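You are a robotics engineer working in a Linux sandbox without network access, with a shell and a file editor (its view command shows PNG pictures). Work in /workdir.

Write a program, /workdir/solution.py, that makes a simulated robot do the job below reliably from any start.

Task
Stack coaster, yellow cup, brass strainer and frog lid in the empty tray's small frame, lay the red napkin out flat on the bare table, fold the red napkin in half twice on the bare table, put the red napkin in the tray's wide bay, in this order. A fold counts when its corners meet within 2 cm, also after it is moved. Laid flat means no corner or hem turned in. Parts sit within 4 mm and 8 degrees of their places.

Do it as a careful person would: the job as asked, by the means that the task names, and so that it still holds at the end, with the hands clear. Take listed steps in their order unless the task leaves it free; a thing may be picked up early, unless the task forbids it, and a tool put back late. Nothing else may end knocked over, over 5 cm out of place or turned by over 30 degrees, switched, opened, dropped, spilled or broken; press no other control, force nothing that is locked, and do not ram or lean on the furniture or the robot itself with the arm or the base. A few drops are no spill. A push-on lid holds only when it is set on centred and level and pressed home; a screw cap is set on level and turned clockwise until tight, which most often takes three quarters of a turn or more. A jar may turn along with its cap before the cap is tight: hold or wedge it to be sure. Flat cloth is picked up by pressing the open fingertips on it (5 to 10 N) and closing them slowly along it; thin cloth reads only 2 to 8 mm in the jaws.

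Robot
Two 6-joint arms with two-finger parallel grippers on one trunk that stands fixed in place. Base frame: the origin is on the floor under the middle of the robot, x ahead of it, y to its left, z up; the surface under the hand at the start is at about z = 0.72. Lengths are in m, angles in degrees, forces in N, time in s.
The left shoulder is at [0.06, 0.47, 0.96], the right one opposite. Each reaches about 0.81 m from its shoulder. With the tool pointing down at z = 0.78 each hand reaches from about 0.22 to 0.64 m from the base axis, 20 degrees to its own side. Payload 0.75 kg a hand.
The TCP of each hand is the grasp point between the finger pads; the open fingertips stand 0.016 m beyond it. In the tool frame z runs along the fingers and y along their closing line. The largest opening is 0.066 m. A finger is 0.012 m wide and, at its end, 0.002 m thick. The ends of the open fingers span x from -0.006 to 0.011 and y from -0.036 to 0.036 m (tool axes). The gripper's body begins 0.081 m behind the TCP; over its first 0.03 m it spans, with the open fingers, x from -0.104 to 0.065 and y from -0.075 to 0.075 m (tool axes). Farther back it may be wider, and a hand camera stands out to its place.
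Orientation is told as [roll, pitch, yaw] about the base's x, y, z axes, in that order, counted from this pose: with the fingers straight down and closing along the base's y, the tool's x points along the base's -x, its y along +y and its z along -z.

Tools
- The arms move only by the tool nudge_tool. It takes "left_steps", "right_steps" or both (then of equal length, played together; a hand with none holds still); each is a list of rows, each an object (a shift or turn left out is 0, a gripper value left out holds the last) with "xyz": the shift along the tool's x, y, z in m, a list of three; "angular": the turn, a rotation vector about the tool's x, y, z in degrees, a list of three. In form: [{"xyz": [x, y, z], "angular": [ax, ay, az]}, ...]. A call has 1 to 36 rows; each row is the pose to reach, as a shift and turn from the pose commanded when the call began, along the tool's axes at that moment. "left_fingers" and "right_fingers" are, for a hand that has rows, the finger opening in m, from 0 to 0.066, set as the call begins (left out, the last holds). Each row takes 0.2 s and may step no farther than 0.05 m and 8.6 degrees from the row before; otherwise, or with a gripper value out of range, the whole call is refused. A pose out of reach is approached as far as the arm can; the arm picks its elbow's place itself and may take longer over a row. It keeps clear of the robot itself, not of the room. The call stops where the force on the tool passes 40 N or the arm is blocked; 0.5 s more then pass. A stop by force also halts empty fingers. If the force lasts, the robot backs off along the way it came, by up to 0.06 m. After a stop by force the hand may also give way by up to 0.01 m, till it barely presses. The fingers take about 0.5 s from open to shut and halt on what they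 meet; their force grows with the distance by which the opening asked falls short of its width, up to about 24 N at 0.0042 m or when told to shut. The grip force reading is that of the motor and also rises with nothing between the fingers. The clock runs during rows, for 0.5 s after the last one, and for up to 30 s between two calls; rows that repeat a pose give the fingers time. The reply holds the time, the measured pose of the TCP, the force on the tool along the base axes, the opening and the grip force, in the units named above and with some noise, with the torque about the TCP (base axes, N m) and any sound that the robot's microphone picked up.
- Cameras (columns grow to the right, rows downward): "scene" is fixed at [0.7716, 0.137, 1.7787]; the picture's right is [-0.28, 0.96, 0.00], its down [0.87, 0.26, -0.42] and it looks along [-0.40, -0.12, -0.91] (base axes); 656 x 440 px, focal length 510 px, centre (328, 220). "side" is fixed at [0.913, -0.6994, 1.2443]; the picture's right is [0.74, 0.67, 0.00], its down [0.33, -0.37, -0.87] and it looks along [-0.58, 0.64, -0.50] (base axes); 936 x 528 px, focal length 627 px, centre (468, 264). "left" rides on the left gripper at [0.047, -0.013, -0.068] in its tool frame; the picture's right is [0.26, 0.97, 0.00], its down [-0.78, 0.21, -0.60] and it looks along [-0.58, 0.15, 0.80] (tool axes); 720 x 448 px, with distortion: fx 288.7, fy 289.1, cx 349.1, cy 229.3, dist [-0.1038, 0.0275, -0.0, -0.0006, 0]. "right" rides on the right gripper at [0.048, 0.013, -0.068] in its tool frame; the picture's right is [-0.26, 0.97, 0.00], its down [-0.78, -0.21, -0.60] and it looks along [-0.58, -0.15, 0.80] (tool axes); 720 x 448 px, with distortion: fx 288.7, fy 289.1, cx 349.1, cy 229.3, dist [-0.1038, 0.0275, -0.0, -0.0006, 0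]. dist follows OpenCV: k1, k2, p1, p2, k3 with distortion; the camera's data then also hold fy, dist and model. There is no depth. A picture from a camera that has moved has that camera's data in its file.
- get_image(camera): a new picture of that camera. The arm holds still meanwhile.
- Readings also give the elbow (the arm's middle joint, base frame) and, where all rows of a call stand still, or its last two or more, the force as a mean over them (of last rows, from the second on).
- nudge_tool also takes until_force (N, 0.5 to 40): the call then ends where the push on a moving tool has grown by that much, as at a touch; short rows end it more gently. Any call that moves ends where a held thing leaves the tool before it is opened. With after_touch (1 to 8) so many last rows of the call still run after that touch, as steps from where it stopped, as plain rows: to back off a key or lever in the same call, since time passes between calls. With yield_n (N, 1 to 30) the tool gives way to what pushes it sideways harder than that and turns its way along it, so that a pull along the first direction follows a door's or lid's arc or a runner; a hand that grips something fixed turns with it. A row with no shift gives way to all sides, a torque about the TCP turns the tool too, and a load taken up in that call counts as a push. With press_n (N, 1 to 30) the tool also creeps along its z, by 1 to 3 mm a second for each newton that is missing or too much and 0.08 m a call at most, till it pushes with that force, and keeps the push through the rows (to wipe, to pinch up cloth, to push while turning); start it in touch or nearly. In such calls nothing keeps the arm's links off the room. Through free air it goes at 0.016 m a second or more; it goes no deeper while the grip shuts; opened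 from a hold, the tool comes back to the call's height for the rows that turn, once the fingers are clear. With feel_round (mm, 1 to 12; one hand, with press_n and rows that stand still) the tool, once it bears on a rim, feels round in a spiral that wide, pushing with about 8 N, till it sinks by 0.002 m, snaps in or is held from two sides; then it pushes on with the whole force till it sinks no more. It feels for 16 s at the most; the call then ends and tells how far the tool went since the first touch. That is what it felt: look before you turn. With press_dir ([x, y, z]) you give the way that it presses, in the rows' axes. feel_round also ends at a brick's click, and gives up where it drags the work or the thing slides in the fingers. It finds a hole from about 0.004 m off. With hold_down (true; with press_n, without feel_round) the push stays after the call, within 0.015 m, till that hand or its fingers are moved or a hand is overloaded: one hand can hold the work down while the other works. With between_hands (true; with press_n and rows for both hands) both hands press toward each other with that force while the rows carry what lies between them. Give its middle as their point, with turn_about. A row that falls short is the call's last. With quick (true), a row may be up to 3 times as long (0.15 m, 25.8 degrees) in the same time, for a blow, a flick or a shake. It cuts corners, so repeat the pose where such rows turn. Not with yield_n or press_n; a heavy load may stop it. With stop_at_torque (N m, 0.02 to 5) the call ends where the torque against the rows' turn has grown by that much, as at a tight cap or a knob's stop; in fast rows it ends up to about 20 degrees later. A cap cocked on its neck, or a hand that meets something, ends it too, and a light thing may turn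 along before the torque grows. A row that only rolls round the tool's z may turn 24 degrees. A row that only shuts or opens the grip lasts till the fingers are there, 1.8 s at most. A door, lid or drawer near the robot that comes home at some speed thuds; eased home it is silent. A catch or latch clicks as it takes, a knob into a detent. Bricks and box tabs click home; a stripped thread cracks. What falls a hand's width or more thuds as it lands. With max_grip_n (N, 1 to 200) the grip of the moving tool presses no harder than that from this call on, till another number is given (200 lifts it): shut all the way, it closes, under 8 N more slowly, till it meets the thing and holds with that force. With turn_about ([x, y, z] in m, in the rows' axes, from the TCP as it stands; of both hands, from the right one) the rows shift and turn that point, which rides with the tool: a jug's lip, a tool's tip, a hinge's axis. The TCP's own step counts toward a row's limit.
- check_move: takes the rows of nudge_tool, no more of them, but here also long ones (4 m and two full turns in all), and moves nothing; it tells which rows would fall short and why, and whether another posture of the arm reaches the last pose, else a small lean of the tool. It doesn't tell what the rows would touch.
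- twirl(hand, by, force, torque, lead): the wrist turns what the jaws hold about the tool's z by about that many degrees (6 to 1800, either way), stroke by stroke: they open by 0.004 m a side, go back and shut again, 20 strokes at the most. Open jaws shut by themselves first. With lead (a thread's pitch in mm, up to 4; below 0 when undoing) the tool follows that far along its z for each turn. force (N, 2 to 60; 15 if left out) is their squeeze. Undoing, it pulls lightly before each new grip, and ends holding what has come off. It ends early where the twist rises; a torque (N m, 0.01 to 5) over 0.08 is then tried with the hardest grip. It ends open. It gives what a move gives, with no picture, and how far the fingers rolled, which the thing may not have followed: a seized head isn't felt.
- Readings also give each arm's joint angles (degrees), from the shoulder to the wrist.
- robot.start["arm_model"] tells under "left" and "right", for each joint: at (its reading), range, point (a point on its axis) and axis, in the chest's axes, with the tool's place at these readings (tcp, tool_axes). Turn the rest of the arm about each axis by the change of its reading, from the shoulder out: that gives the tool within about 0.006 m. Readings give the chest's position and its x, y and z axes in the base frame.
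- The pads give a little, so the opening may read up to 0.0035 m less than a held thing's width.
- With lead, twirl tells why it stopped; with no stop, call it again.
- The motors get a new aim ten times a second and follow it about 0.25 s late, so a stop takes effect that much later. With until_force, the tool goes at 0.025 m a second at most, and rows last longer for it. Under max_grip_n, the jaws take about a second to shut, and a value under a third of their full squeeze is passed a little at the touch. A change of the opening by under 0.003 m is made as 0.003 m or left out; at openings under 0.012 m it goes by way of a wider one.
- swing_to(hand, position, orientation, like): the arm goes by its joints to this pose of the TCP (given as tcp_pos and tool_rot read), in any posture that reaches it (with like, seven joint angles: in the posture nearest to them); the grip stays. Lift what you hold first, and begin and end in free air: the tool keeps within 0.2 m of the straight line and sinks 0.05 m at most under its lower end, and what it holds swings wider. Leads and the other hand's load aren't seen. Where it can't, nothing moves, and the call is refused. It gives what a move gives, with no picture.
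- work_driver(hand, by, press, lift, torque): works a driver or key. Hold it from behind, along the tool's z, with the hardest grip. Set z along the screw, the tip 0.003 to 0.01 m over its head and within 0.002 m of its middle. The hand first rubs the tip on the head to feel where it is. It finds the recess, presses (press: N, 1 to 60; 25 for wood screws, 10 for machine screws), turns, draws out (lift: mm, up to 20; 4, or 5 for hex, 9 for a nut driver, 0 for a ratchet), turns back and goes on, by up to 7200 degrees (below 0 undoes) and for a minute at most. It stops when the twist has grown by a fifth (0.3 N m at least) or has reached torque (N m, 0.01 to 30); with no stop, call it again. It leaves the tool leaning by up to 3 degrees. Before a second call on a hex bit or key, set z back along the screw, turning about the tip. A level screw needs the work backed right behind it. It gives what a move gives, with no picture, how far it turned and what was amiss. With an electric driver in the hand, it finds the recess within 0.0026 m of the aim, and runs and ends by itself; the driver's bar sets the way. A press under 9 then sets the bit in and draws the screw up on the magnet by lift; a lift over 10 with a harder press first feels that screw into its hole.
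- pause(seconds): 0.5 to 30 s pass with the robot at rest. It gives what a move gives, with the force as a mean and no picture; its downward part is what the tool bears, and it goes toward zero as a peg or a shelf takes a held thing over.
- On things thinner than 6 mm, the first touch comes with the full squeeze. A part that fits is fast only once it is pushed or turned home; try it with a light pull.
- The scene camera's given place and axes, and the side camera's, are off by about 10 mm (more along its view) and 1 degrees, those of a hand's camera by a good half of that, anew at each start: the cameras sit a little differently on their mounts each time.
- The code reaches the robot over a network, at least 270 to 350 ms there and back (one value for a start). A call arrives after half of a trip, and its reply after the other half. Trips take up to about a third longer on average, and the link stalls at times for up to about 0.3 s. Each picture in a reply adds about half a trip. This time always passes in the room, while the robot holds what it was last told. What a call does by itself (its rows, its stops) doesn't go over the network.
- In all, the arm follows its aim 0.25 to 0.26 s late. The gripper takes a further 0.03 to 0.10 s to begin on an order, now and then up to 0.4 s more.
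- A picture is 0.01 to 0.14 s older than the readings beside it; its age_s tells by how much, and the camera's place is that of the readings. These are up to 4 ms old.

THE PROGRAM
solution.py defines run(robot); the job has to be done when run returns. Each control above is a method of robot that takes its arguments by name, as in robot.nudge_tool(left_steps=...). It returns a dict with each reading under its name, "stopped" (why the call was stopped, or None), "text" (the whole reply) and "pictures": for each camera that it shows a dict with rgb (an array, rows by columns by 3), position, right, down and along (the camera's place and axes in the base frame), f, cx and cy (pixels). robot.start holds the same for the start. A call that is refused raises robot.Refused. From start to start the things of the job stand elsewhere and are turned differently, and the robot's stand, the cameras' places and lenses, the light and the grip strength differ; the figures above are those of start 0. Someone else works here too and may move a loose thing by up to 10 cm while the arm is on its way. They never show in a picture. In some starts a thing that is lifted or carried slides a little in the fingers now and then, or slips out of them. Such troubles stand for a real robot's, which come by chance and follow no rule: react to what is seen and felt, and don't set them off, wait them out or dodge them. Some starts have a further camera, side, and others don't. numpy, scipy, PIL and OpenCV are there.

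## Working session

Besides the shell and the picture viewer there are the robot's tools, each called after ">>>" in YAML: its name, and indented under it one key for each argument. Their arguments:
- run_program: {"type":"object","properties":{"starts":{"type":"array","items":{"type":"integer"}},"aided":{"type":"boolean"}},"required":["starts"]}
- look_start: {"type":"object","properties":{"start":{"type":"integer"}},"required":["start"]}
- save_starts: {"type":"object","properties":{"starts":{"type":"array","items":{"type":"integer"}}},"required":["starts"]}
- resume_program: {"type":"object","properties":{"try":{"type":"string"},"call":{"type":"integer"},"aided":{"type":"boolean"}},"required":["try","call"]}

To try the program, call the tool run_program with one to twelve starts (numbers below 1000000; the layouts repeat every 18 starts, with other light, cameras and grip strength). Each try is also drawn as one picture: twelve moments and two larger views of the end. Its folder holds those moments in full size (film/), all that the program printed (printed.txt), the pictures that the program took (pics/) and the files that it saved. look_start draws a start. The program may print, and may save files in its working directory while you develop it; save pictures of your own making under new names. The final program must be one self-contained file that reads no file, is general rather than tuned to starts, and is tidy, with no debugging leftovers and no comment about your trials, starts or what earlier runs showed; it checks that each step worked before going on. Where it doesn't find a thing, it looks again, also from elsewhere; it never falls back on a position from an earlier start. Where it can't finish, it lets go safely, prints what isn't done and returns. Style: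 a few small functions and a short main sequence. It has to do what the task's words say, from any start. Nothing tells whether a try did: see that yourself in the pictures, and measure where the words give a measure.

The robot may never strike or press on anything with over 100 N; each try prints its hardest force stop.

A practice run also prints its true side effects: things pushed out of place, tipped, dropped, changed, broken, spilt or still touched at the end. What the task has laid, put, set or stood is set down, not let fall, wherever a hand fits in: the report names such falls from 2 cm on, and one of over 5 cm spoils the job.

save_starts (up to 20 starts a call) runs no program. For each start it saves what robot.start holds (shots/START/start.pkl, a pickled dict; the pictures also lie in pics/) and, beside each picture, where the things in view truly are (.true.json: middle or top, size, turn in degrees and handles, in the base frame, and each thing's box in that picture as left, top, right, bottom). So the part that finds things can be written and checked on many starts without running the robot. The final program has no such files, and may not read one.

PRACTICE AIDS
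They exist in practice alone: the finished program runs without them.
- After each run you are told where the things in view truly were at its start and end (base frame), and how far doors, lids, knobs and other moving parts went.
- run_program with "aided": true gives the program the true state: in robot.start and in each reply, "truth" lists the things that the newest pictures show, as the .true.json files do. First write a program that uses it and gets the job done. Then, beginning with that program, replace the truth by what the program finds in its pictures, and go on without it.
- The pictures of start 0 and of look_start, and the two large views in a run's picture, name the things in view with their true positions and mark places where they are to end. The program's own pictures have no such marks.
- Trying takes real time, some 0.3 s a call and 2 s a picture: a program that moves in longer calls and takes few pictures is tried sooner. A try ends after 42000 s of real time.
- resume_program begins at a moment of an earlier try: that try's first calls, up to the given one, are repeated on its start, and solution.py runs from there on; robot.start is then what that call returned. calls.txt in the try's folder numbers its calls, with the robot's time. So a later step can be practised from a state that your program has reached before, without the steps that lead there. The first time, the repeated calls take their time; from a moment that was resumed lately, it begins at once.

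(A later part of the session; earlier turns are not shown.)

```bash
cd /workdir; cp -r src bak/src_221; cat src/e_stack.py
```

```text
# ---------------------------------------------------------------- the stack

# Height of the fingertips over a part's foot when it is held, and of its foot over the table in the stack.
GRIP = {COASTER: .0038, CUP: .031, STRAINER: .0235, LID: .0035}
SEAT = {COASTER: .006, CUP: .020, STRAINER: .048, LID: .0735}
# How much of a part's outline shows clearly when it sits in its place.
CLEARLY = {COASTER: .62, CUP: .65, STRAINER: .55, LID: .5}
NO_WAY = 1e4


def seat(part):
    """The part's pose in the stack."""
    return TRAY.pose @ frame(position=[0, -.094, SEAT[part]])


def grip_pose(part, place, yaw, lean):
    sine = np.sin(np.radians(lean))
    return hand_pose(place + UP * (GRIP[part] + .007 * abs(sine)) + toward(yaw) * .006 * sine, yaw, lean)


def easiest(rig, arm, part, pose, lean, slack=0, stretch=0):
    """The heading at which the arm grips a part in this pose most easily, and what that costs."""
    outward = heading(pose[:3, 3] - arm.shoulder)
    turns = np.arange(-90, 91, 10) if part.round else np.add.outer([0, 180], [-slack, 0, slack]).ravel()
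    yaws = outward + wrap(turns + (0 if part.round else heading(pose[:3, 0]) - outward))
    poses = [shifted(grip_pose(part, pose[:3, 3], yaw, lean), UP * rise) for yaw in yaws for rise in (0, .05)]
    over = rig.room.arm_strain(arm, np.array(poses), OPEN, stretch)[1].reshape(len(yaws), -1).max(1)
    costs = 3000 * np.maximum(over + .012, 0) + np.abs(yaws - outward) / 10 + NO_WAY * (over > .003)
    costs += 0 if part.round else 2 * np.abs(wrap(turns, 180))
    return costs.min(), yaws[costs.argmin()]


def plan_grip(rig, part, start, goal, stretch=0):
    """The cost, arm, lean and headings of the best grip to take a part up and set it down at the goal."""
    plans = []
    for arm in rig.arms:
        for lean in range(-40, 56 if part is CUP else 46, 5):
            cost, taken = easiest(rig, arm, part, start, lean, 9, stretch)
            more, put = easiest(rig, arm, part, goal, lean)
            plans.append((cost + more + abs(lean - 5) + 20 * (arm is rig.right), arm, lean, taken, put))
    return min(plans, key=lambda plan: plan[0])


def find_again(rig, part):
    """Looks for a part that is not where it was, first with the scene camera, then with the hands'."""
    for view in lookouts(rig, look_over(rig)):
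        for pose in find_parts(view, [part], DISH.place - [.25, .1, 0], TRAY.place + [.38, .2, 0]).values():
            stacked = norm((pose - seat(part))[:2, 3]) < .03
            part.put(shifted(pose, UP * (SEAT[part] if stacked else .007) * (rig.room.top_near(pose[:3, 3], 0) > TABLE)))
            if part.fit([view]) > 0.3:
                return
    raise Trouble(f"cannot find the {part.name}")


def still_there(part, view):
    """Refines a part's place in a picture. False if it is not to be seen near where it was."""
    before = part.pose
    part.put(before, part.LYING / 6)
    return part.fit([view]) > 0.25 and norm(part.place - before[:3, 3]) < 0.012


def holds(arm):
    return 0.046 < arm.width < 0.059


def take(rig, arm, part, yaw, lean):
    """Looks at a part on the way down to it, grips and lifts it. False if it had moved or is not held."""
    for rise in (.1, .02 + part.height):
        pose = shifted(grip_pose(part, part.place, yaw, lean), UP * rise)
        rig.travel({arm: pose if rise < .1 else aimed(pose[:3, 3] - UP * rise, yaw, lean, rise)},
                   over=.13 * (rise == .1), grip=OPEN)
        if part.place[2] < TABLE + .04 and not still_there(part, rig.look(arm)):
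            return False
    goal = {arm: grip_pose(part, part.place, yaw, lean)}
    if rig.move(lifted(goal, .025), speed=0.07) and rig.lower(goal, within=.002):
        rig.stay([arm], grip=0, max_grip_n=22)
    across = level([0, 0, 0], heading(arm.pose[:3, 1]) - 90)
    centred = part.place + across[:3, 1] * ((arm.tip - part.place) @ across[:3, 1])
    part.in_hand = np.linalg.inv(arm.pose) @ shifted(across, centred)
    rig.move(lifted(now([arm]), .025), speed=0.06, grip=None if holds(arm) else OPEN)
    return holds(arm)


def in_hand(rig, arm, part):
    """Measures how the part sits in the fingers."""
    part.put(arm.pose @ part.in_hand, part.LOOSE * (1 if part.round else np.array([1, .3, 1, .2, 1, .3])))
    if part.fit([rig.look(arm)], (24, 16, 10, 6, 4, 3)) > 0.25:
        part.in_hand = np.linalg.inv(arm.pose) @ part.pose


def carry(rig, arm, part, end):
    """Takes the held part to just above the hand's end pose, on the lowest way round or over the other things."""
    def route(aside):
        bend = {arm: shifted(arm.halfway(arm.pose, end), np.cross(unit(end[:3, 3] - arm.tip), UP) * aside)}
        way = [now([arm]), *fill([now([arm]), bend, {arm: end}], 0.02, 12)]
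        feet = np.array([(station[arm] @ part.in_hand)[:3, 3] for station in way])
        rises = np.array([min(rig.room.top_near(foot, part.half.max() + .03) - TABLE, .085) for foot in feet]) + .018
        way, strain = rig.ease([lifted(*pair) for pair in zip(way, TABLE + rises - feet[:, 2])], give)
        return rises.sum() + 100 * max(strain, .002) + (feet[1:, 0].min() < rig.room.edge + .05), way

    give = (0.003, 10, 10, 5)
    rig.steer(*min(map(route, (0, .05, -.05, .1, -.1)), key=lambda option: option[0])[1], give=give, speed=0.12)


def set_down(rig, arm, part, goal, yaw):
    """Carries the held part to its goal and sets it down there. False if it is lost on the way."""
    def hand(rise):
        spin = yaw + 90 - heading((goal @ np.linalg.inv(part.in_hand))[:3, 1])
        spin = spin if part.round else 180 * round(spin / 180)
        return {arm: shifted(goal @ level([0, 0, 0], spin) @ np.linalg.inv(part.in_hand), UP * rise)}

    carry(rig, arm, part, hand(0)[arm])
    clear = rig.room.top_near(goal[:3, 3], 0) - goal[2, 3]
    for rise in (.024, .012):
        if not holds(arm):
            rig.stay([arm], grip=OPEN)
            return False
        rig.move(hand(clear + rise), speed=0.06)
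        in_hand(rig, arm, part)
    for attempt in range(3):
        rig.lower(hand(.002 * (part is LID)), min(clear, .003) + .005, .0008, part.in_hand[:3, 3])
        if norm((arm.pose @ part.in_hand - goal)[:2, 3]) < .0014:
            break
    part.put(arm.pose @ part.in_hand)
    rig.stay([arm], grip=arm.width + .008)
    rig.move(lifted(now([arm]), .02), speed=0.04)
    rig.move(lifted(now([arm]), .03), grip=OPEN)
    return True


def drag(rig, part, goal):
    """Draws a flat part over the table with shut fingertips."""
    arm = rig.left
    touch = unit(at_height(arm.shoulder - part.place, -TABLE)) * .01 + UP * part.hull[:, 2].max()
    outward, places = heading(part.place - arm.shoulder), np.linspace(part.place, goal[:3, 3], 5)
    way, strain = min((rig.ease([{arm: hand_pose(place + touch, outward + side, 30)} for place in places], HELD, 0)
                       for side in (0, 45, 90)), key=lambda way: max(way[1], .002))
    if strain > Room.MARGIN:
        raise Trouble(f"cannot reach the {part.name}")
    rig.travel({arm: way[0][arm] @ frame(position=[.01, 0, -.07])}, grip=OPEN)
    if still_there(part, rig.look(arm)):
        rig.move(lifted(way[0], .02), lifted(way[0], .003), grip=0, speed=0.04)
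        rig.press(arm, 4, 4)
        rig.move(*[lifted(station, arm.tip[2] - way[0][arm][2, 3]) for station in way[1:]], speed=0.04, **arm.pressing(4))
        rig.steer(lifted(now([arm]), .04), speed=0.08)


def bring_nearer(rig, part):
    """Moves a part that no hand can take to the stack to a free spot from which one can."""
    options = []
    for way in range(90, 300, 30):
        for distance in np.arange(.025, .23, .025):
            goal = shifted(part.pose, toward(way) * distance)
            if max(rig.room.top_near(point, .012) for point in apply(goal, part.hull[4::9])) == TABLE:
                cost, *plan = plan_grip(rig, part, part.pose, goal, .018) if part.round else [0]
                options.append((cost + plan_grip(rig, part, goal, seat(part))[0] + 200 * distance, goal, plan))
            elif not part.round:
                break
    cost, goal, plan = min(options, key=lambda option: option[0], default=(NO_WAY, None, None))
    if cost >= NO_WAY:
        raise Trouble(f"cannot reach the {part.name}")
    if part.round:
        shift(rig, part, goal, *plan)
    else:
        drag(rig, part, goal)


def shift(rig, part, goal, arm, lean, taken, put):
    park(rig, [other for other in rig.arms if other is not arm])
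    return take(rig, arm, part, taken, lean) and set_down(rig, arm, part, goal, put)


def seated(rig, arm, part, within):
    """Measures a part on the stack from two sides, and tells whether it sits in its place."""
    goal, views = seat(part), []
    outward = heading(goal[:3, 3] - arm.shoulder)
    for side in (-45, 35):
        rig.travel({arm: aimed(goal[:3, 3] + UP * part.height, outward + side, 0, .085)}, over=0)
        views.append(rig.look(arm))
    TRAY.put(TRAY.pose, TRAY.LYING / 4)
    TRAY.fit([view.without(part) for view in views])
    shape, sway = BORE if part is STRAINER else part, .12 if part is CUP else .005
    shape.put(seat(part), np.array([.003, .003, .001, sway, sway, .03]))
    clear = shape.fit(views, (8, 5, 4, 3)) > CLEARLY[part]
    good = clear and norm(shape.error[:2]) < within and norm(shape.error[3:5]) < .056 and abs(shape.error[5]) < .02
    guesses = [(2 * good, shape.pose)]
    for by in [] if good else [0 * UP] + [toward(way) * far for way in range(0, 360, 60) for far in (.007, .015)]:
        shape.put(shifted(seat(part), by), part.LOOSE * [1, 1, .3, 1, 1, 2])
        guesses.append((shape.fit(views), shape.pose))
    part.put(max(guesses, key=lambda guess: guess[0])[1])
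    return good


def stack(rig, part):
    """Puts one part on the stack."""
    mark(rig.room, *PARTS)
    del rig.room.boxes[part.name]
    for attempt in range(8):
        cost, *plan = plan_grip(rig, part, part.pose, seat(part))
        if cost >= NO_WAY:
            bring_nearer(rig, part)
        if cost >= NO_WAY or not shift(rig, part, seat(part), *plan):
            find_again(rig, part)
        elif seated(rig, plan[0], part, .0028 + .0002 * attempt):
            return mark(rig.room, part)
    raise Trouble(f"the {part.name} does not sit in its place")
```

```bash
cd /workdir; cut -c1-220 runs/221_start236/dev.txt | tail -60
```

```text
   miss l [ 0.4  0.6 -1.2]
#89 pic {'camera': 'scene'}
   ease 0.0 ['hd-44 t15>-44']
#90 t=186.1 rt=201 22 {'left_fingers': 0.066} l:[0.4488, 0.0831, 0.8441][1.7, -12.6, -48.1] F[-5.1, 4.2, 1.8] w0.066  
   miss l [ -3.7   2.5 -10.1]
#91 pic {'camera': 'left'}
   ease 0.0 ['hd-70 t0>0']
#92 t=192.0 rt=205 22 {'left_fingers': 0.066} l:[0.1585, 0.2219, 0.9904][2.7, -0.6, -73.0] F[2.5, -7.0, 0.9] w0.066  
   miss l [0.5 0.2 1.2]
#93 pic {'camera': 'scene'}
   ease 0.0 ['hd-44 t15>-44']
#94 t=198.2 rt=211 22 {'left_fingers': 0.066} l:[0.4488, 0.0827, 0.8452][1.7, -12.6, -47.7] F[-2.7, 2.0, 2.4] w0.066  
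   miss l [-3.7  2.1 -9. ]
#95 pic {'camera': 'left'}
   ease 0.0 ['hd-70 t0>0']
#96 t=204.0 rt=215 22 {'left_fingers': 0.066} l:[0.1575, 0.2211, 0.9886][2.5, -0.5, -72.8] F[2.5, -6.3, -0.1] w0.066  
   miss l [-0.6 -0.6 -0.5]
#97 pic {'camera': 'scene'}
   ease 0.0 ['hd-44 t15>-44']
#98 t=210.2 rt=220 22 {'left_fingers': 0.066} l:[0.4498, 0.0849, 0.8463][1.6, -12.9, -47.8] F[-0.6, 0.4, 2.5] w0.066  
   miss l [-2.6  4.2 -7.8]
#99 pic {'camera': 'left'}
   ease 0.0 ['hd-70 t0>0']
#100 t=216.0 rt=225 22 {'left_fingers': 0.066} l:[0.1589, 0.221, 0.9892][2.4, 0.1, -72.9] F[3.5, -7.2, 0.0] w0.066  
   miss l [ 0.7 -0.5  0.1]
#101 pic {'camera': 'scene'}
   ease 0.0 ['hd-44 t15>-44']
#102 t=222.3 rt=230 22 {'left_fingers': 0.066} l:[0.4499, 0.0818, 0.8476][1.6, -13.1, -47.7] F[-1.0, 1.0, 2.9] w0.066  
   miss l [-2.5  1.1 -6.5]
#103 pic {'camera': 'left'}
   ease 0.0 ['hd-70 t0>0']
#104 t=228.1 rt=234 22 {'left_fingers': 0.066} l:[0.1562, 0.222, 0.9878][2.4, 0.0, -73.0] F[2.2, -6.9, 0.0] w0.066  
   miss l [-2.   0.4 -1.4]
#105 pic {'camera': 'scene'}
   ease 0.0 ['hd-44 t15>-44']
#106 t=234.3 rt=239 22 {'left_fingers': 0.066} l:[0.4505, 0.0829, 0.8473][1.8, -12.8, -48.1] F[-3.1, 3.0, 2.8] w0.066  
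   miss l [-1.9  2.2 -6.9]
#107 pic {'camera': 'left'}
   ease 0.0 ['hd-70 t0>0']
#108 t=240.1 rt=243 22 {'left_fingers': 0.066} l:[0.1581, 0.2213, 0.9879][2.4, -0.4, -72.7] F[2.9, -5.3, -0.4] w0.066  
   miss l [ 0.  -0.4 -1.2]
#109 pic {'camera': 'scene'}
   ease 0.0 ['hd-44 t15>-44']
#110 t=246.3 rt=248 22 {'left_fingers': 0.066} l:[0.4487, 0.081, 0.8478][1.7, -12.9, -48.1] F[-1.0, 2.1, 2.4] w0.066  
   miss l [-3.7  0.3 -6.3]
#111 pic {'camera': 'left'}
   ease 0.0 ['hd-70 t0>0']
#112 t=252.2 rt=252 22 {'left_fingers': 0.066} l:[0.1593, 0.2206, 0.9885][2.4, -0.2, -72.7] F[1.5, -7.3, -0.2] w0.066  
   miss l [ 1.2 -1.  -0.6]
#113 pic {'camera': 'scene'}
   ease 0.0 ['hd-44 t15>-44']
#114 t=258.4 rt=257 22 {'left_fingers': 0.066} l:[0.4481, 0.083, 0.8471][1.8, -12.9, -47.9] F[-2.8, 1.4, 2.3] w0.066  
   miss l [-4.3  2.4 -7.1]
#115 pic {'camera': 'left'}
   ease 0.0 ['hd-70 t0>0']
#116 t=264.2 rt=262 22 {'left_fingers': 0.066} l:[0.1592, 0.2223, 0.9888][2.3, -0.3, -73.1] F[3.2, -7.4, 0.9] w0.066  
   miss l [ 1.1  0.6 -0.3]
#117 pic {'camera': 'scene'}
RES Trouble the strainer does not sit in its place
#118 pic {'camera': 'side'}
```

```bash
cd /workdir; cat src/a_base.py src/b1_room.py src/b2_robot.py
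```

```text
"""Stacks a guest tea set in its tray, then lays out, folds and stows the napkin.

The scene camera finds things and checks each step; the hand cameras calibrate the arms
and measure close up. A hand's pose is that of the point between its fingertips.
Lengths are in metres and angles in degrees unless a comment says otherwise.
"""
import copy
from collections import namedtuple
from contextlib import suppress
from functools import partial
from itertools import permutations, product, takewhile

import cv2
import numpy as np
from scipy import ndimage
from scipy.optimize import least_squares
from scipy.spatial.transform import Rotation

TABLE = 0.72                 # height of the table top
TIP = 0.016                  # fingertips beyond the TCP
OPEN = 0.066                 # largest finger opening
UP = np.array([0.0, 0.0, 1.0])


class Trouble(Exception):
    """A step that could not be done."""


# ---------------------------------------------------------------- geometry

def turn(vector):
    """Rotation matrix of a rotation vector in radians."""
    return cv2.Rodrigues(np.asarray(vector, float))[0]


def frame(rotation=np.eye(3), position=(0, 0, 0)):
    pose = np.eye(4)
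    pose[:3, :3], pose[:3, 3] = rotation, position
    return pose


def level(position, yaw=0.0):
    return frame(turn(UP * np.radians(yaw)), position)


def hand_pose(tip, yaw=0.0, lean=0.0):
    """Fingers down, closing across the heading yaw and leaning toward it."""
    return level(tip, yaw) @ frame(turn([0, -np.radians(lean), 0]) @ np.diag([-1.0, 1, -1]))


def aimed(target, yaw, lean, away):
    """A hand pose at a distance from the target, which then shows clear of the fingers in its camera."""
    return hand_pose(target, yaw, lean) @ frame(position=[0.3 * away - 0.014, 0, -away])


def shifted(pose, by):
    return frame(position=by) @ pose


def nudged(pose, change):
    """The pose after a shift and a turn (radians) about its own origin."""
    return frame(turn(change[3:]) @ pose[:3, :3], pose[:3, 3] + change[:3])


def tilted(pose, yaw, tilt):
    """The hand with its fingers swung toward a heading."""
    return nudged(pose, np.r_[0, 0, 0, -toward(yaw + 90) * np.radians(tilt)])


def apply(pose, points):
    return np.asarray(points) @ pose[:3, :3].T + pose[:3, 3]


def gap(a, b):
    """Shift and rotation vector (radians) from pose a to pose b, in base axes."""
    return b[:3, 3] - a[:3, 3], Rotation.from_matrix(b[:3, :3] @ a[:3, :3].T).as_rotvec()


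def between(a, b, share):
    shift, spin = gap(a, b)
    return frame(turn(spin * share) @ a[:3, :3], a[:3, 3] + shift * share)


def norm(v):
    return np.linalg.norm(v, axis=-1)


def dot(a, b):
    return np.sum(a * b, axis=-1)


def unit(v):
    return v / (norm(v)[..., None] + 1e-12)


def heading(v):
    return np.degrees(np.arctan2(v[1], v[0]))


def toward(yaw):
    return np.array([np.cos(np.radians(yaw)), np.sin(np.radians(yaw)), 0.0])


def wrap(angle, period=360):
    return (angle + period / 2) % period - period / 2


def at_height(point, height):
    return np.array([point[0], point[1], TABLE + height])


# ---------------------------------------------------------------- keeping clear

def hand_balls():
    """Balls that enclose a hand, fingers first: x, y, z and radius in its frame, and the side it opens to."""
    fingers = [(0, side * r / 2, -back, r, side) for back, r in ((.03, .009), (.055, .015), (.08, .021))
               for side in (-1, 1)]
    rail = [(x, y, -.11, .017, 0) for x in (-.015, .015) for y in (-.06, -.03, 0, .03, .06)]
    camera = [(x, y, -.093, .016, 0) for x in (.04, .053) for y in (-.012, .012)]
    rest = [(-.05, 0, -.125, .025, 0), (-.085, 0, -.125, .028, 0), (-.085, 0, -.15, .025, 0),
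            (0, 0, -.15, .04, 0), (0, 0, -.19, .04, 0)]
    return np.array(fingers + rail + camera + rest)


class Room:
    """What the arms must keep clear of, and how far poses fail to."""

    BALLS = hand_balls()
    RADII = np.r_[BALLS[:, 3], [.04] * 5]
    MARGIN = 0.007

    def __init__(self):
        self.boxes, self.edge = {}, None
        self.put("platform", [-.04, 0, .81], [.218, .62, .05])

    def put(self, name, middle, half, yaw=0.0):
        self.boxes[name] = (level(middle, yaw), np.array(half))

    def top_near(self, point, radius):
        """The height of the tallest thing on the table within a radius of a point."""
        return max([TABLE] + [pose[2, 3] + half[2] for pose, half in self.boxes.values() if norm(
            np.maximum(np.abs((point - pose[:3, 3]) @ pose[:3, :2]) - half[:2], 0)) <= radius])

    def bare(self, points, margin):
        """Whether all points lie on the bare table, with a margin to its edge and to the things on it."""
        return all(point[0] > self.edge + margin and self.top_near(point, margin) == TABLE for point in points)

    def arm_strain(self, arm, poses, width, stretch=0):
        """For a stack of poses: the centres of the arm's balls, and by how much each limit is passed."""
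        elbow, wrist, angles = arm.posture(poses)
        local = self.BALLS[:, :3] + np.outer(self.BALLS[:, 4], [0, width / 2, 0])
        hand = np.einsum("nij,kj->nki", poses[:, :3, :3], local) + poses[:, None, :3, 3]
        balls = np.hstack([hand, wrist[:, None] + (elbow - wrist)[:, None] * np.linspace(0, 1, 5)[:, None]])
        out, rise = norm((wrist - arm.shoulder)[:, None, :2]), wrist[:, 2:] - arm.shoulder[2]
        span = np.hypot(out, rise)
        down, aside = angles[:, 1:2] * np.cos(np.radians(angles[:, :1])), angles[:, 1:2] * np.sin(np.radians(angles[:, :1]))
        over = [span - 0.57 - stretch, 0.2 - span, (np.abs(angles[:, 1:]) - [118, 162]) / 500, (29 - down - np.hypot(aside, 10)) / 500,
                np.hypot(out - 0.302, np.minimum(rise - 0.047, 0)) - 0.294, (TABLE + self.MARGIN + self.RADII - balls[..., 2])[:, 6:]]
        for pose, half in self.boxes.values():
            beyond = np.abs((balls - pose[:3, 3]) @ pose[:3, :3]) - half
            over.append(self.RADII + self.MARGIN - norm(np.maximum(beyond, 0)) - np.minimum(beyond.max(-1), 0))
        return balls, np.hstack(over)

    def strain(self, poses, widths, moving):
        """By how much the moving arms pass each limit, for stacks of poses of one or both arms."""
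        parts = [self.arm_strain(arm, poses[arm], widths[arm]) for arm in poses]
        over = [part[1] for arm, part in zip(poses, parts) if arm in moving]
        if len(parts) == 2:
            apart = norm(parts[0][0][:, :, None] - parts[1][0][:, None]) - self.RADII - self.RADII[:, None]
            over.append((3 * self.MARGIN - apart.min(-1)) / 2)
        return np.maximum(np.hstack(over), 0)

    def ease(self, goals, widths, give, change=None):
        """Poses near the goals that pass no limit, the change that leads to them and the strain left.

        give tells, for each arm that may yield, how readily it does: the shift, then the turns
        about its heading, its closing line and the vertical.
        """
        scale = np.concatenate([np.r_[[g[0]] * 3, np.radians(g[1:])] for g in give.values()])
        last = np.zeros(len(scale)) if change is None else change
        change, probes = last, np.vstack([np.zeros(len(scale)), np.eye(len(scale)) * 0.01])

        def varied(changes):
            poses = {arm: np.repeat(goal[None], len(changes), 0) for arm, goal in goals.items()}
            for arm, part in zip(give, np.split(changes * scale, len(give), 1)):
                axes = level([0, 0, 0], heading(goals[arm][:3, 1]) - 90)[:3, :3]
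                tilt, spin = (Rotation.from_rotvec(part[:, 3:] * share @ axes.T) for share in ([1, 1, 0], [0, 0, 1]))
                poses[arm][:, :3, :3] = (spin * tilt).as_matrix() @ goals[arm][:3, :3]
                poses[arm][:, :3, 3] += part[:, :3]
            return poses

        for count in range(50):
            over = self.strain(varied(change + probes), widths, give) / 0.001
            slope = (over[1:] - over[0]) / 0.01
            step = np.linalg.solve(slope @ slope.T + np.eye(len(scale)), -slope @ over[0] - change + 0.5 * last)
            if norm(step) < 0.01:
                break
            change = change + step / max(1, norm(step) / (0.7 * 0.9 ** count))
        poses = varied(change[None])
        return {arm: poses[arm][0] for arm in give}, change, self.strain(poses, widths, give).max()


# ---------------------------------------------------------------- the robot

# How readily a hand yields, as Room.ease takes it.
FREE = (0.01, 15, 15, 15)    # empty, in the air
HELD = (0, 15, 20, 15)       # with cloth in its fingers
LEVEL = (0, 0, 15, 4)        # both fingertips at one height


class Arm:
    """Kinematics of one arm, with its lag and the errors that its readings do not show."""

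    JOINTS = [0, 1, 3, 4, 5, 6]
    # Spread of the errors: joint zeros (radians), base shift, camera shift and turn.
    SPREAD = np.array([.012, .008, .008, .04, .04, .05] + [.006] * 3 + [.004] * 3 + [.008] * 3)
    # How far friction lets each joint trail its command.
    PLAY = np.radians([.15, .65, .42, .1, .12, .1])

    def __init__(self, side, start):
        model, chest = start["arm_model"][side], np.array(start["chest position"])
        self.side = side
        self.zero = np.radians(model["at"])[self.JOINTS]
        self.limits = np.radians(model["range"])[self.JOINTS]
        self.points = np.array(model["point"])[self.JOINTS] + chest
        self.axes = unit(np.array(model["axis"])[self.JOINTS])
        tool = Rotation.from_matrix(np.array(model["tool_axes"]).T).as_matrix()
        self.tool = frame(tool, model["tcp"] + chest) @ frame(position=UP * TIP)
        self.shoulder = self.points[1]
        self.error, self.wood = np.zeros(len(self.SPREAD)), None
        self.floor = 0.0             # how high the fingertips seem to be when they touch the table
        self.note(start)
        self.play = np.zeros(6)
        self.take_stock()

    def note(self, reply):
        angles = Rotation.from_euler("xyz", reply[self.side + "_tool_rot"], degrees=True)
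        tcp = frame(angles.as_matrix() @ np.diag([-1.0, 1, -1]), reply[self.side + "_tcp_pos"])
        self.read = tcp @ frame(position=UP * TIP)
        self.joints = self.solve(self.read, np.radians(reply[self.side + "_joint angles"])[self.JOINTS])[0]
        self.width = reply[self.side + "_grip_width"]

    def take_stock(self):
        """Counts what the hand has missed so far as done, so that the next move makes up for it."""
        self.sent = self.chain(self.joints + self.play)[0]

    def chain(self, joints):
        """The hand's pose, and a point and the axis of each joint."""
        pose, points, axes = np.eye(4), [], []
        for point, axis, angle in zip(self.points, self.axes, joints - self.zero):
            points.append(apply(pose, point))
            axes.append(pose[:3, :3] @ axis)
            spin = turn(axis * angle)
            pose = pose @ frame(spin, point - spin @ point)
        return pose @ self.tool, np.array(points), np.array(axes)

    def solve(self, pose, joints):
        """Joint angles near the given ones for a pose, and how far they miss it."""
        for _ in range(25):
            now, points, axes = self.chain(joints)
            miss = np.concatenate(gap(now, pose))
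            if norm(miss) < 2e-5:
                break
            slope = np.hstack([np.cross(axes, now[:3, 3] - points), axes]).T
            step = slope.T @ np.linalg.solve(slope @ slope.T + 1e-4 * np.eye(6), miss)
            joints = np.clip(joints + step / max(1, 2 * norm(step)), *self.limits.T)
        return joints, norm(miss)

    def posture(self, poses):
        """For a stack of hand poses: elbows, wrists, and the wrist's swing, bend and roll in degrees."""
        fingers = poses[:, :3, 2]
        wrist = poses[:, :3, 3] - 0.216 * fingers
        span = norm(wrist - self.shoulder)[:, None]
        out = (wrist - self.shoulder) / span
        hinge = unit(np.cross(UP, out))
        along = (span ** 2 + 0.306 ** 2 - 0.3 ** 2) / (2 * span)
        elbow = self.shoulder + out * along + np.cross(out, hinge) * np.sqrt(np.maximum(0.306 ** 2 - along ** 2, 0))
        fore = unit(wrist - elbow)
        axis = unit(np.cross(fore, fingers))
        swing, roll, flat = (np.arctan2(dot(np.cross(a, b), about), dot(a, b)) for a, b, about in (
            (hinge, axis, fore), (axis, poses[:, :3, 1], fingers), (hinge, poses[:, :3, 1], fingers)))
        bend = np.arccos(np.clip(dot(fore, fingers), -1, 1))
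        return elbow, wrist, np.degrees([swing, bend, flat + wrap(roll - flat, 2 * np.pi)]).T

    def halfway(self, a, b):
        """A pose between two, on the way round that the wrist can roll."""
        outward = np.array([heading(pose[:3, 3] - self.shoulder) for pose in (a, b)])
        first, last = outward + wrap([heading(pose[:3, 1]) - 90 for pose in (a, b)] - outward)
        half = np.r_[0, 0, 0, UP * np.radians(last - first) / 2]
        return between(nudged(a, half), nudged(b, -half), 0.5)

    def true_pose(self, joints, error):
        return shifted(self.chain(joints + error[:6])[0], error[6:9])

    @property
    def pose(self):
        return self.true_pose(self.joints, self.error)

    @property
    def tip(self):
        return self.pose[:3, 3]

    def pressing(self, force):
        """The options that make a call press straight down."""
        return {"press_n": force, "press_dir": (-self.pose[2, :3]).tolist()}

    def outline(self):
        """Centres and radii of balls that cover the whole arm."""
        elbow, wrist, _ = self.posture(self.pose[None])
        links = np.vstack([np.linspace(wrist[0], elbow[0], 12), np.linspace(elbow[0], self.shoulder, 10)])
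        hand = Room.BALLS[:, :3] + np.outer(Room.BALLS[:, 4], [0, self.width / 2, 0])
        tips = [(0, side * self.width / 2, -back) for side in (-1, 1) for back in (.005, .017, .042)]
        return (np.vstack([apply(self.pose, np.vstack([hand, tips])), links]),
                np.r_[Room.BALLS[:, 3], [.005, .007, .012] * 2, [.03] * 12, [.045] * 10])

    def lead(self, poses):
        """Commands that take the hand truly through the poses, each with the joints' share of play."""
        joints, anchor, play, last, out = self.joints, self.joints, self.play, self.sent, []
        for pose in poses:
            joints = self.solve(shifted(pose, -self.error[6:9]), joints + self.error[:6])[0] - self.error[:6]
            moved = np.abs(joints - anchor) > 0.001
            play = np.where(moved, self.PLAY * np.sign(joints - anchor), play)
            anchor = np.where(moved, joints, anchor)
            command = self.chain(anchor + play)[0]
            shift, spin = gap(last, command)
            last = between(last, command, 1 / max(1, norm(shift) / 0.046, norm(spin) / 0.11))
            out.append((last, play))
        return out

    def row(self, command):
        """The step from the last command to this one, as nudge_tool takes it."""
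        step = frame(position=UP * TIP) @ np.linalg.inv(self.sent) @ command @ frame(position=-UP * TIP)
        return {"xyz": step[:3, 3].tolist(),
                "angular": Rotation.from_matrix(step[:3, :3]).as_rotvec(degrees=True).tolist()}


class Rig:
    """Both arms and the cameras."""

    def __init__(self, robot):
        self.robot = robot
        self.left, self.right = Arm("left", robot.start), Arm("right", robot.start)
        self.arms = (self.left, self.right)
        self.room, self.stand = Room(), Stand()
        self.slipped = False         # whether the last call ended with a part slipping out of the fingers

    def look(self, arm=None):
        """A new picture from a hand's camera, or else from the scene camera."""
        mount = arm or self.stand
        picture = self.robot.get_image(camera=mount.side)["pictures"][mount.side]
        return View(picture, mount, [other for other in self.arms if other is not arm])

    def strain(self, stations):
        """By how much both hands would pass their limits at these stations, all in all."""
        poses = {arm: np.array([station[arm] for station in stations]) for arm in self.arms}
        return norm(self.room.strain(poses, {arm: arm.width for arm in self.arms}, self.arms).max(0))

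    def ease(self, stations, give, grip=None):
        """The stations, changed so as to keep clear and in reach, and the worst strain that is left."""
        eased, change, worst = [], None, 0.0
        widths = {arm: arm.width if grip is None or arm not in stations[0] else grip for arm in self.arms}
        for goals in stations:
            poses, change, strain = self.room.ease(now(self.arms) | goals, widths, {arm: give for arm in goals}, change)
            eased.append(poses)
            worst = max(worst, strain)
        return eased, worst

    def steer(self, *stations, give=HELD, **options):
        """A move on which the hands turn aside as far as they must, and pass by a station that stops them."""
        way = fill([now(stations[0]), *stations], 0.04, 12)
        way, strain = self.ease(way, give, options.get("grip"))
        if strain > Room.MARGIN:
            raise Trouble("no clear way for the arms")
        for attempt in range(3):
            if (through := self.move(*way, **options)) or self.slipped:
                return through
            reached = np.argmin([sum(norm(arm.tip - goal[:3, 3]) for arm, goal in goals.items()) for goals in way])
            way = way[reached + 2:] or way[-1:]
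        return False

    def travel(self, goals, over=0.13, give=FREE, speed=0.17, **options):
        """Takes the hands up to a height over the table, across and down to their goals."""
        def raised(pose):
            return shifted(pose, UP * max(0, TABLE + over - pose[2, 3]))

        first, last = ({arm: raised(poses[arm]) for arm in goals} for poses in (now(goals), goals))
        halfway = {arm: arm.halfway(first[arm], last[arm]) for arm in goals}
        return self.steer(first, halfway, last, goals, give=give, speed=speed, **options)

    def move(self, *stations, speed=0.14, grip=None, free=True, **options):
        """Takes the hands through stations, each a pose for every moving arm. True unless stopped.

        What a free move misses, the next one makes up for; not so where a touch may hold it back.
        """
        arms = list(stations[0])
        dense = fill([now(arms), *stations], 0.2 * speed, 5.0)
        plans = {arm: arm.lead([station[arm] for station in dense]) for arm in arms}
        for first in range(0, len(dense), 27):
            part = {arm: plan[first:first + 27] for arm, plan in plans.items()}
            if not self.send({arm: [arm.row(pose) for pose, _ in plan] for arm, plan in part.items()}, grip, options):
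                return False
            for arm, plan in part.items():
                arm.sent, arm.play = plan[-1]
        for arm in arms:
            if free:
                arm.take_stock()
        return True

    def send(self, rows, grip, options):
        call = dict(options)
        for arm in rows:
            call[arm.side + "_steps"] = rows[arm]
            if grip is not None:
                call[arm.side + "_fingers"] = float(grip)
        try:
            reply = self.robot.nudge_tool(**call)
        except self.robot.Refused as refusal:
            raise Trouble(f"a move was refused ({refusal})")
        self.slipped = "left the tool" in (reply["stopped"] or "") and any(arm.width > .04 for arm in rows)
        short = bool(reply["stopped"]) or "out of reach" in reply["text"]
        for arm in self.arms:
            arm.note(reply)
            if reply["stopped"] or (arm in rows and (short or "press_n" in options)):
                arm.take_stock()
        return not short

    def lower(self, goals, hover=0.005, within=0.0012, point=(0, 0, 0)):
        """Stops over the goals to correct what a point of the hand misses, then goes down. False if held up."""
        def off(arm):
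            return norm(apply(arm.pose - goals[arm], point)[:2]) > within

        if not self.move(lifted(goals, hover), speed=0.045):
            return False
        for _ in range(4):
            if arms := list(filter(off, goals)):
                self.move({arm: shifted(goals[arm], UP * (arm.tip[2] - goals[arm][2, 3] - .0005)) for arm in arms})
        return self.move(goals, speed=0.02, free=False) and all(arm.tip[2] < goals[arm][2, 3] + .004 for arm in goals)

    def stay(self, arms, rows=1, grip=None, **options):
        self.send({arm: [{"xyz": [0, 0, 0]}] * rows for arm in arms}, grip, options)
        for arm in arms:
            arm.take_stock()

    def press(self, arm, force, rows, grip=None, **options):
        self.stay([arm], rows, grip, **arm.pressing(force), **options)


def now(arms):
    return {arm: arm.pose for arm in arms}


def lifted(poses, height):
    return {arm: shifted(pose, UP * height) for arm, pose in poses.items()}


def fill(stations, shift, spin):
    """The stations after the first, with more between them so that no step exceeds shift or spin."""
    dense = []
    for last, goals in zip(stations, stations[1:]):
        gaps = [gap(last[arm], goals[arm]) for arm in goals]
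        count = max(1, int(np.ceil(max(max(norm(s) / shift, np.degrees(norm(r)) / spin) for s, r in gaps))))
        dense += [{arm: between(last[arm], goals[arm], (k + 1) / count) for arm in goals} for k in range(count)]
    return dense
```

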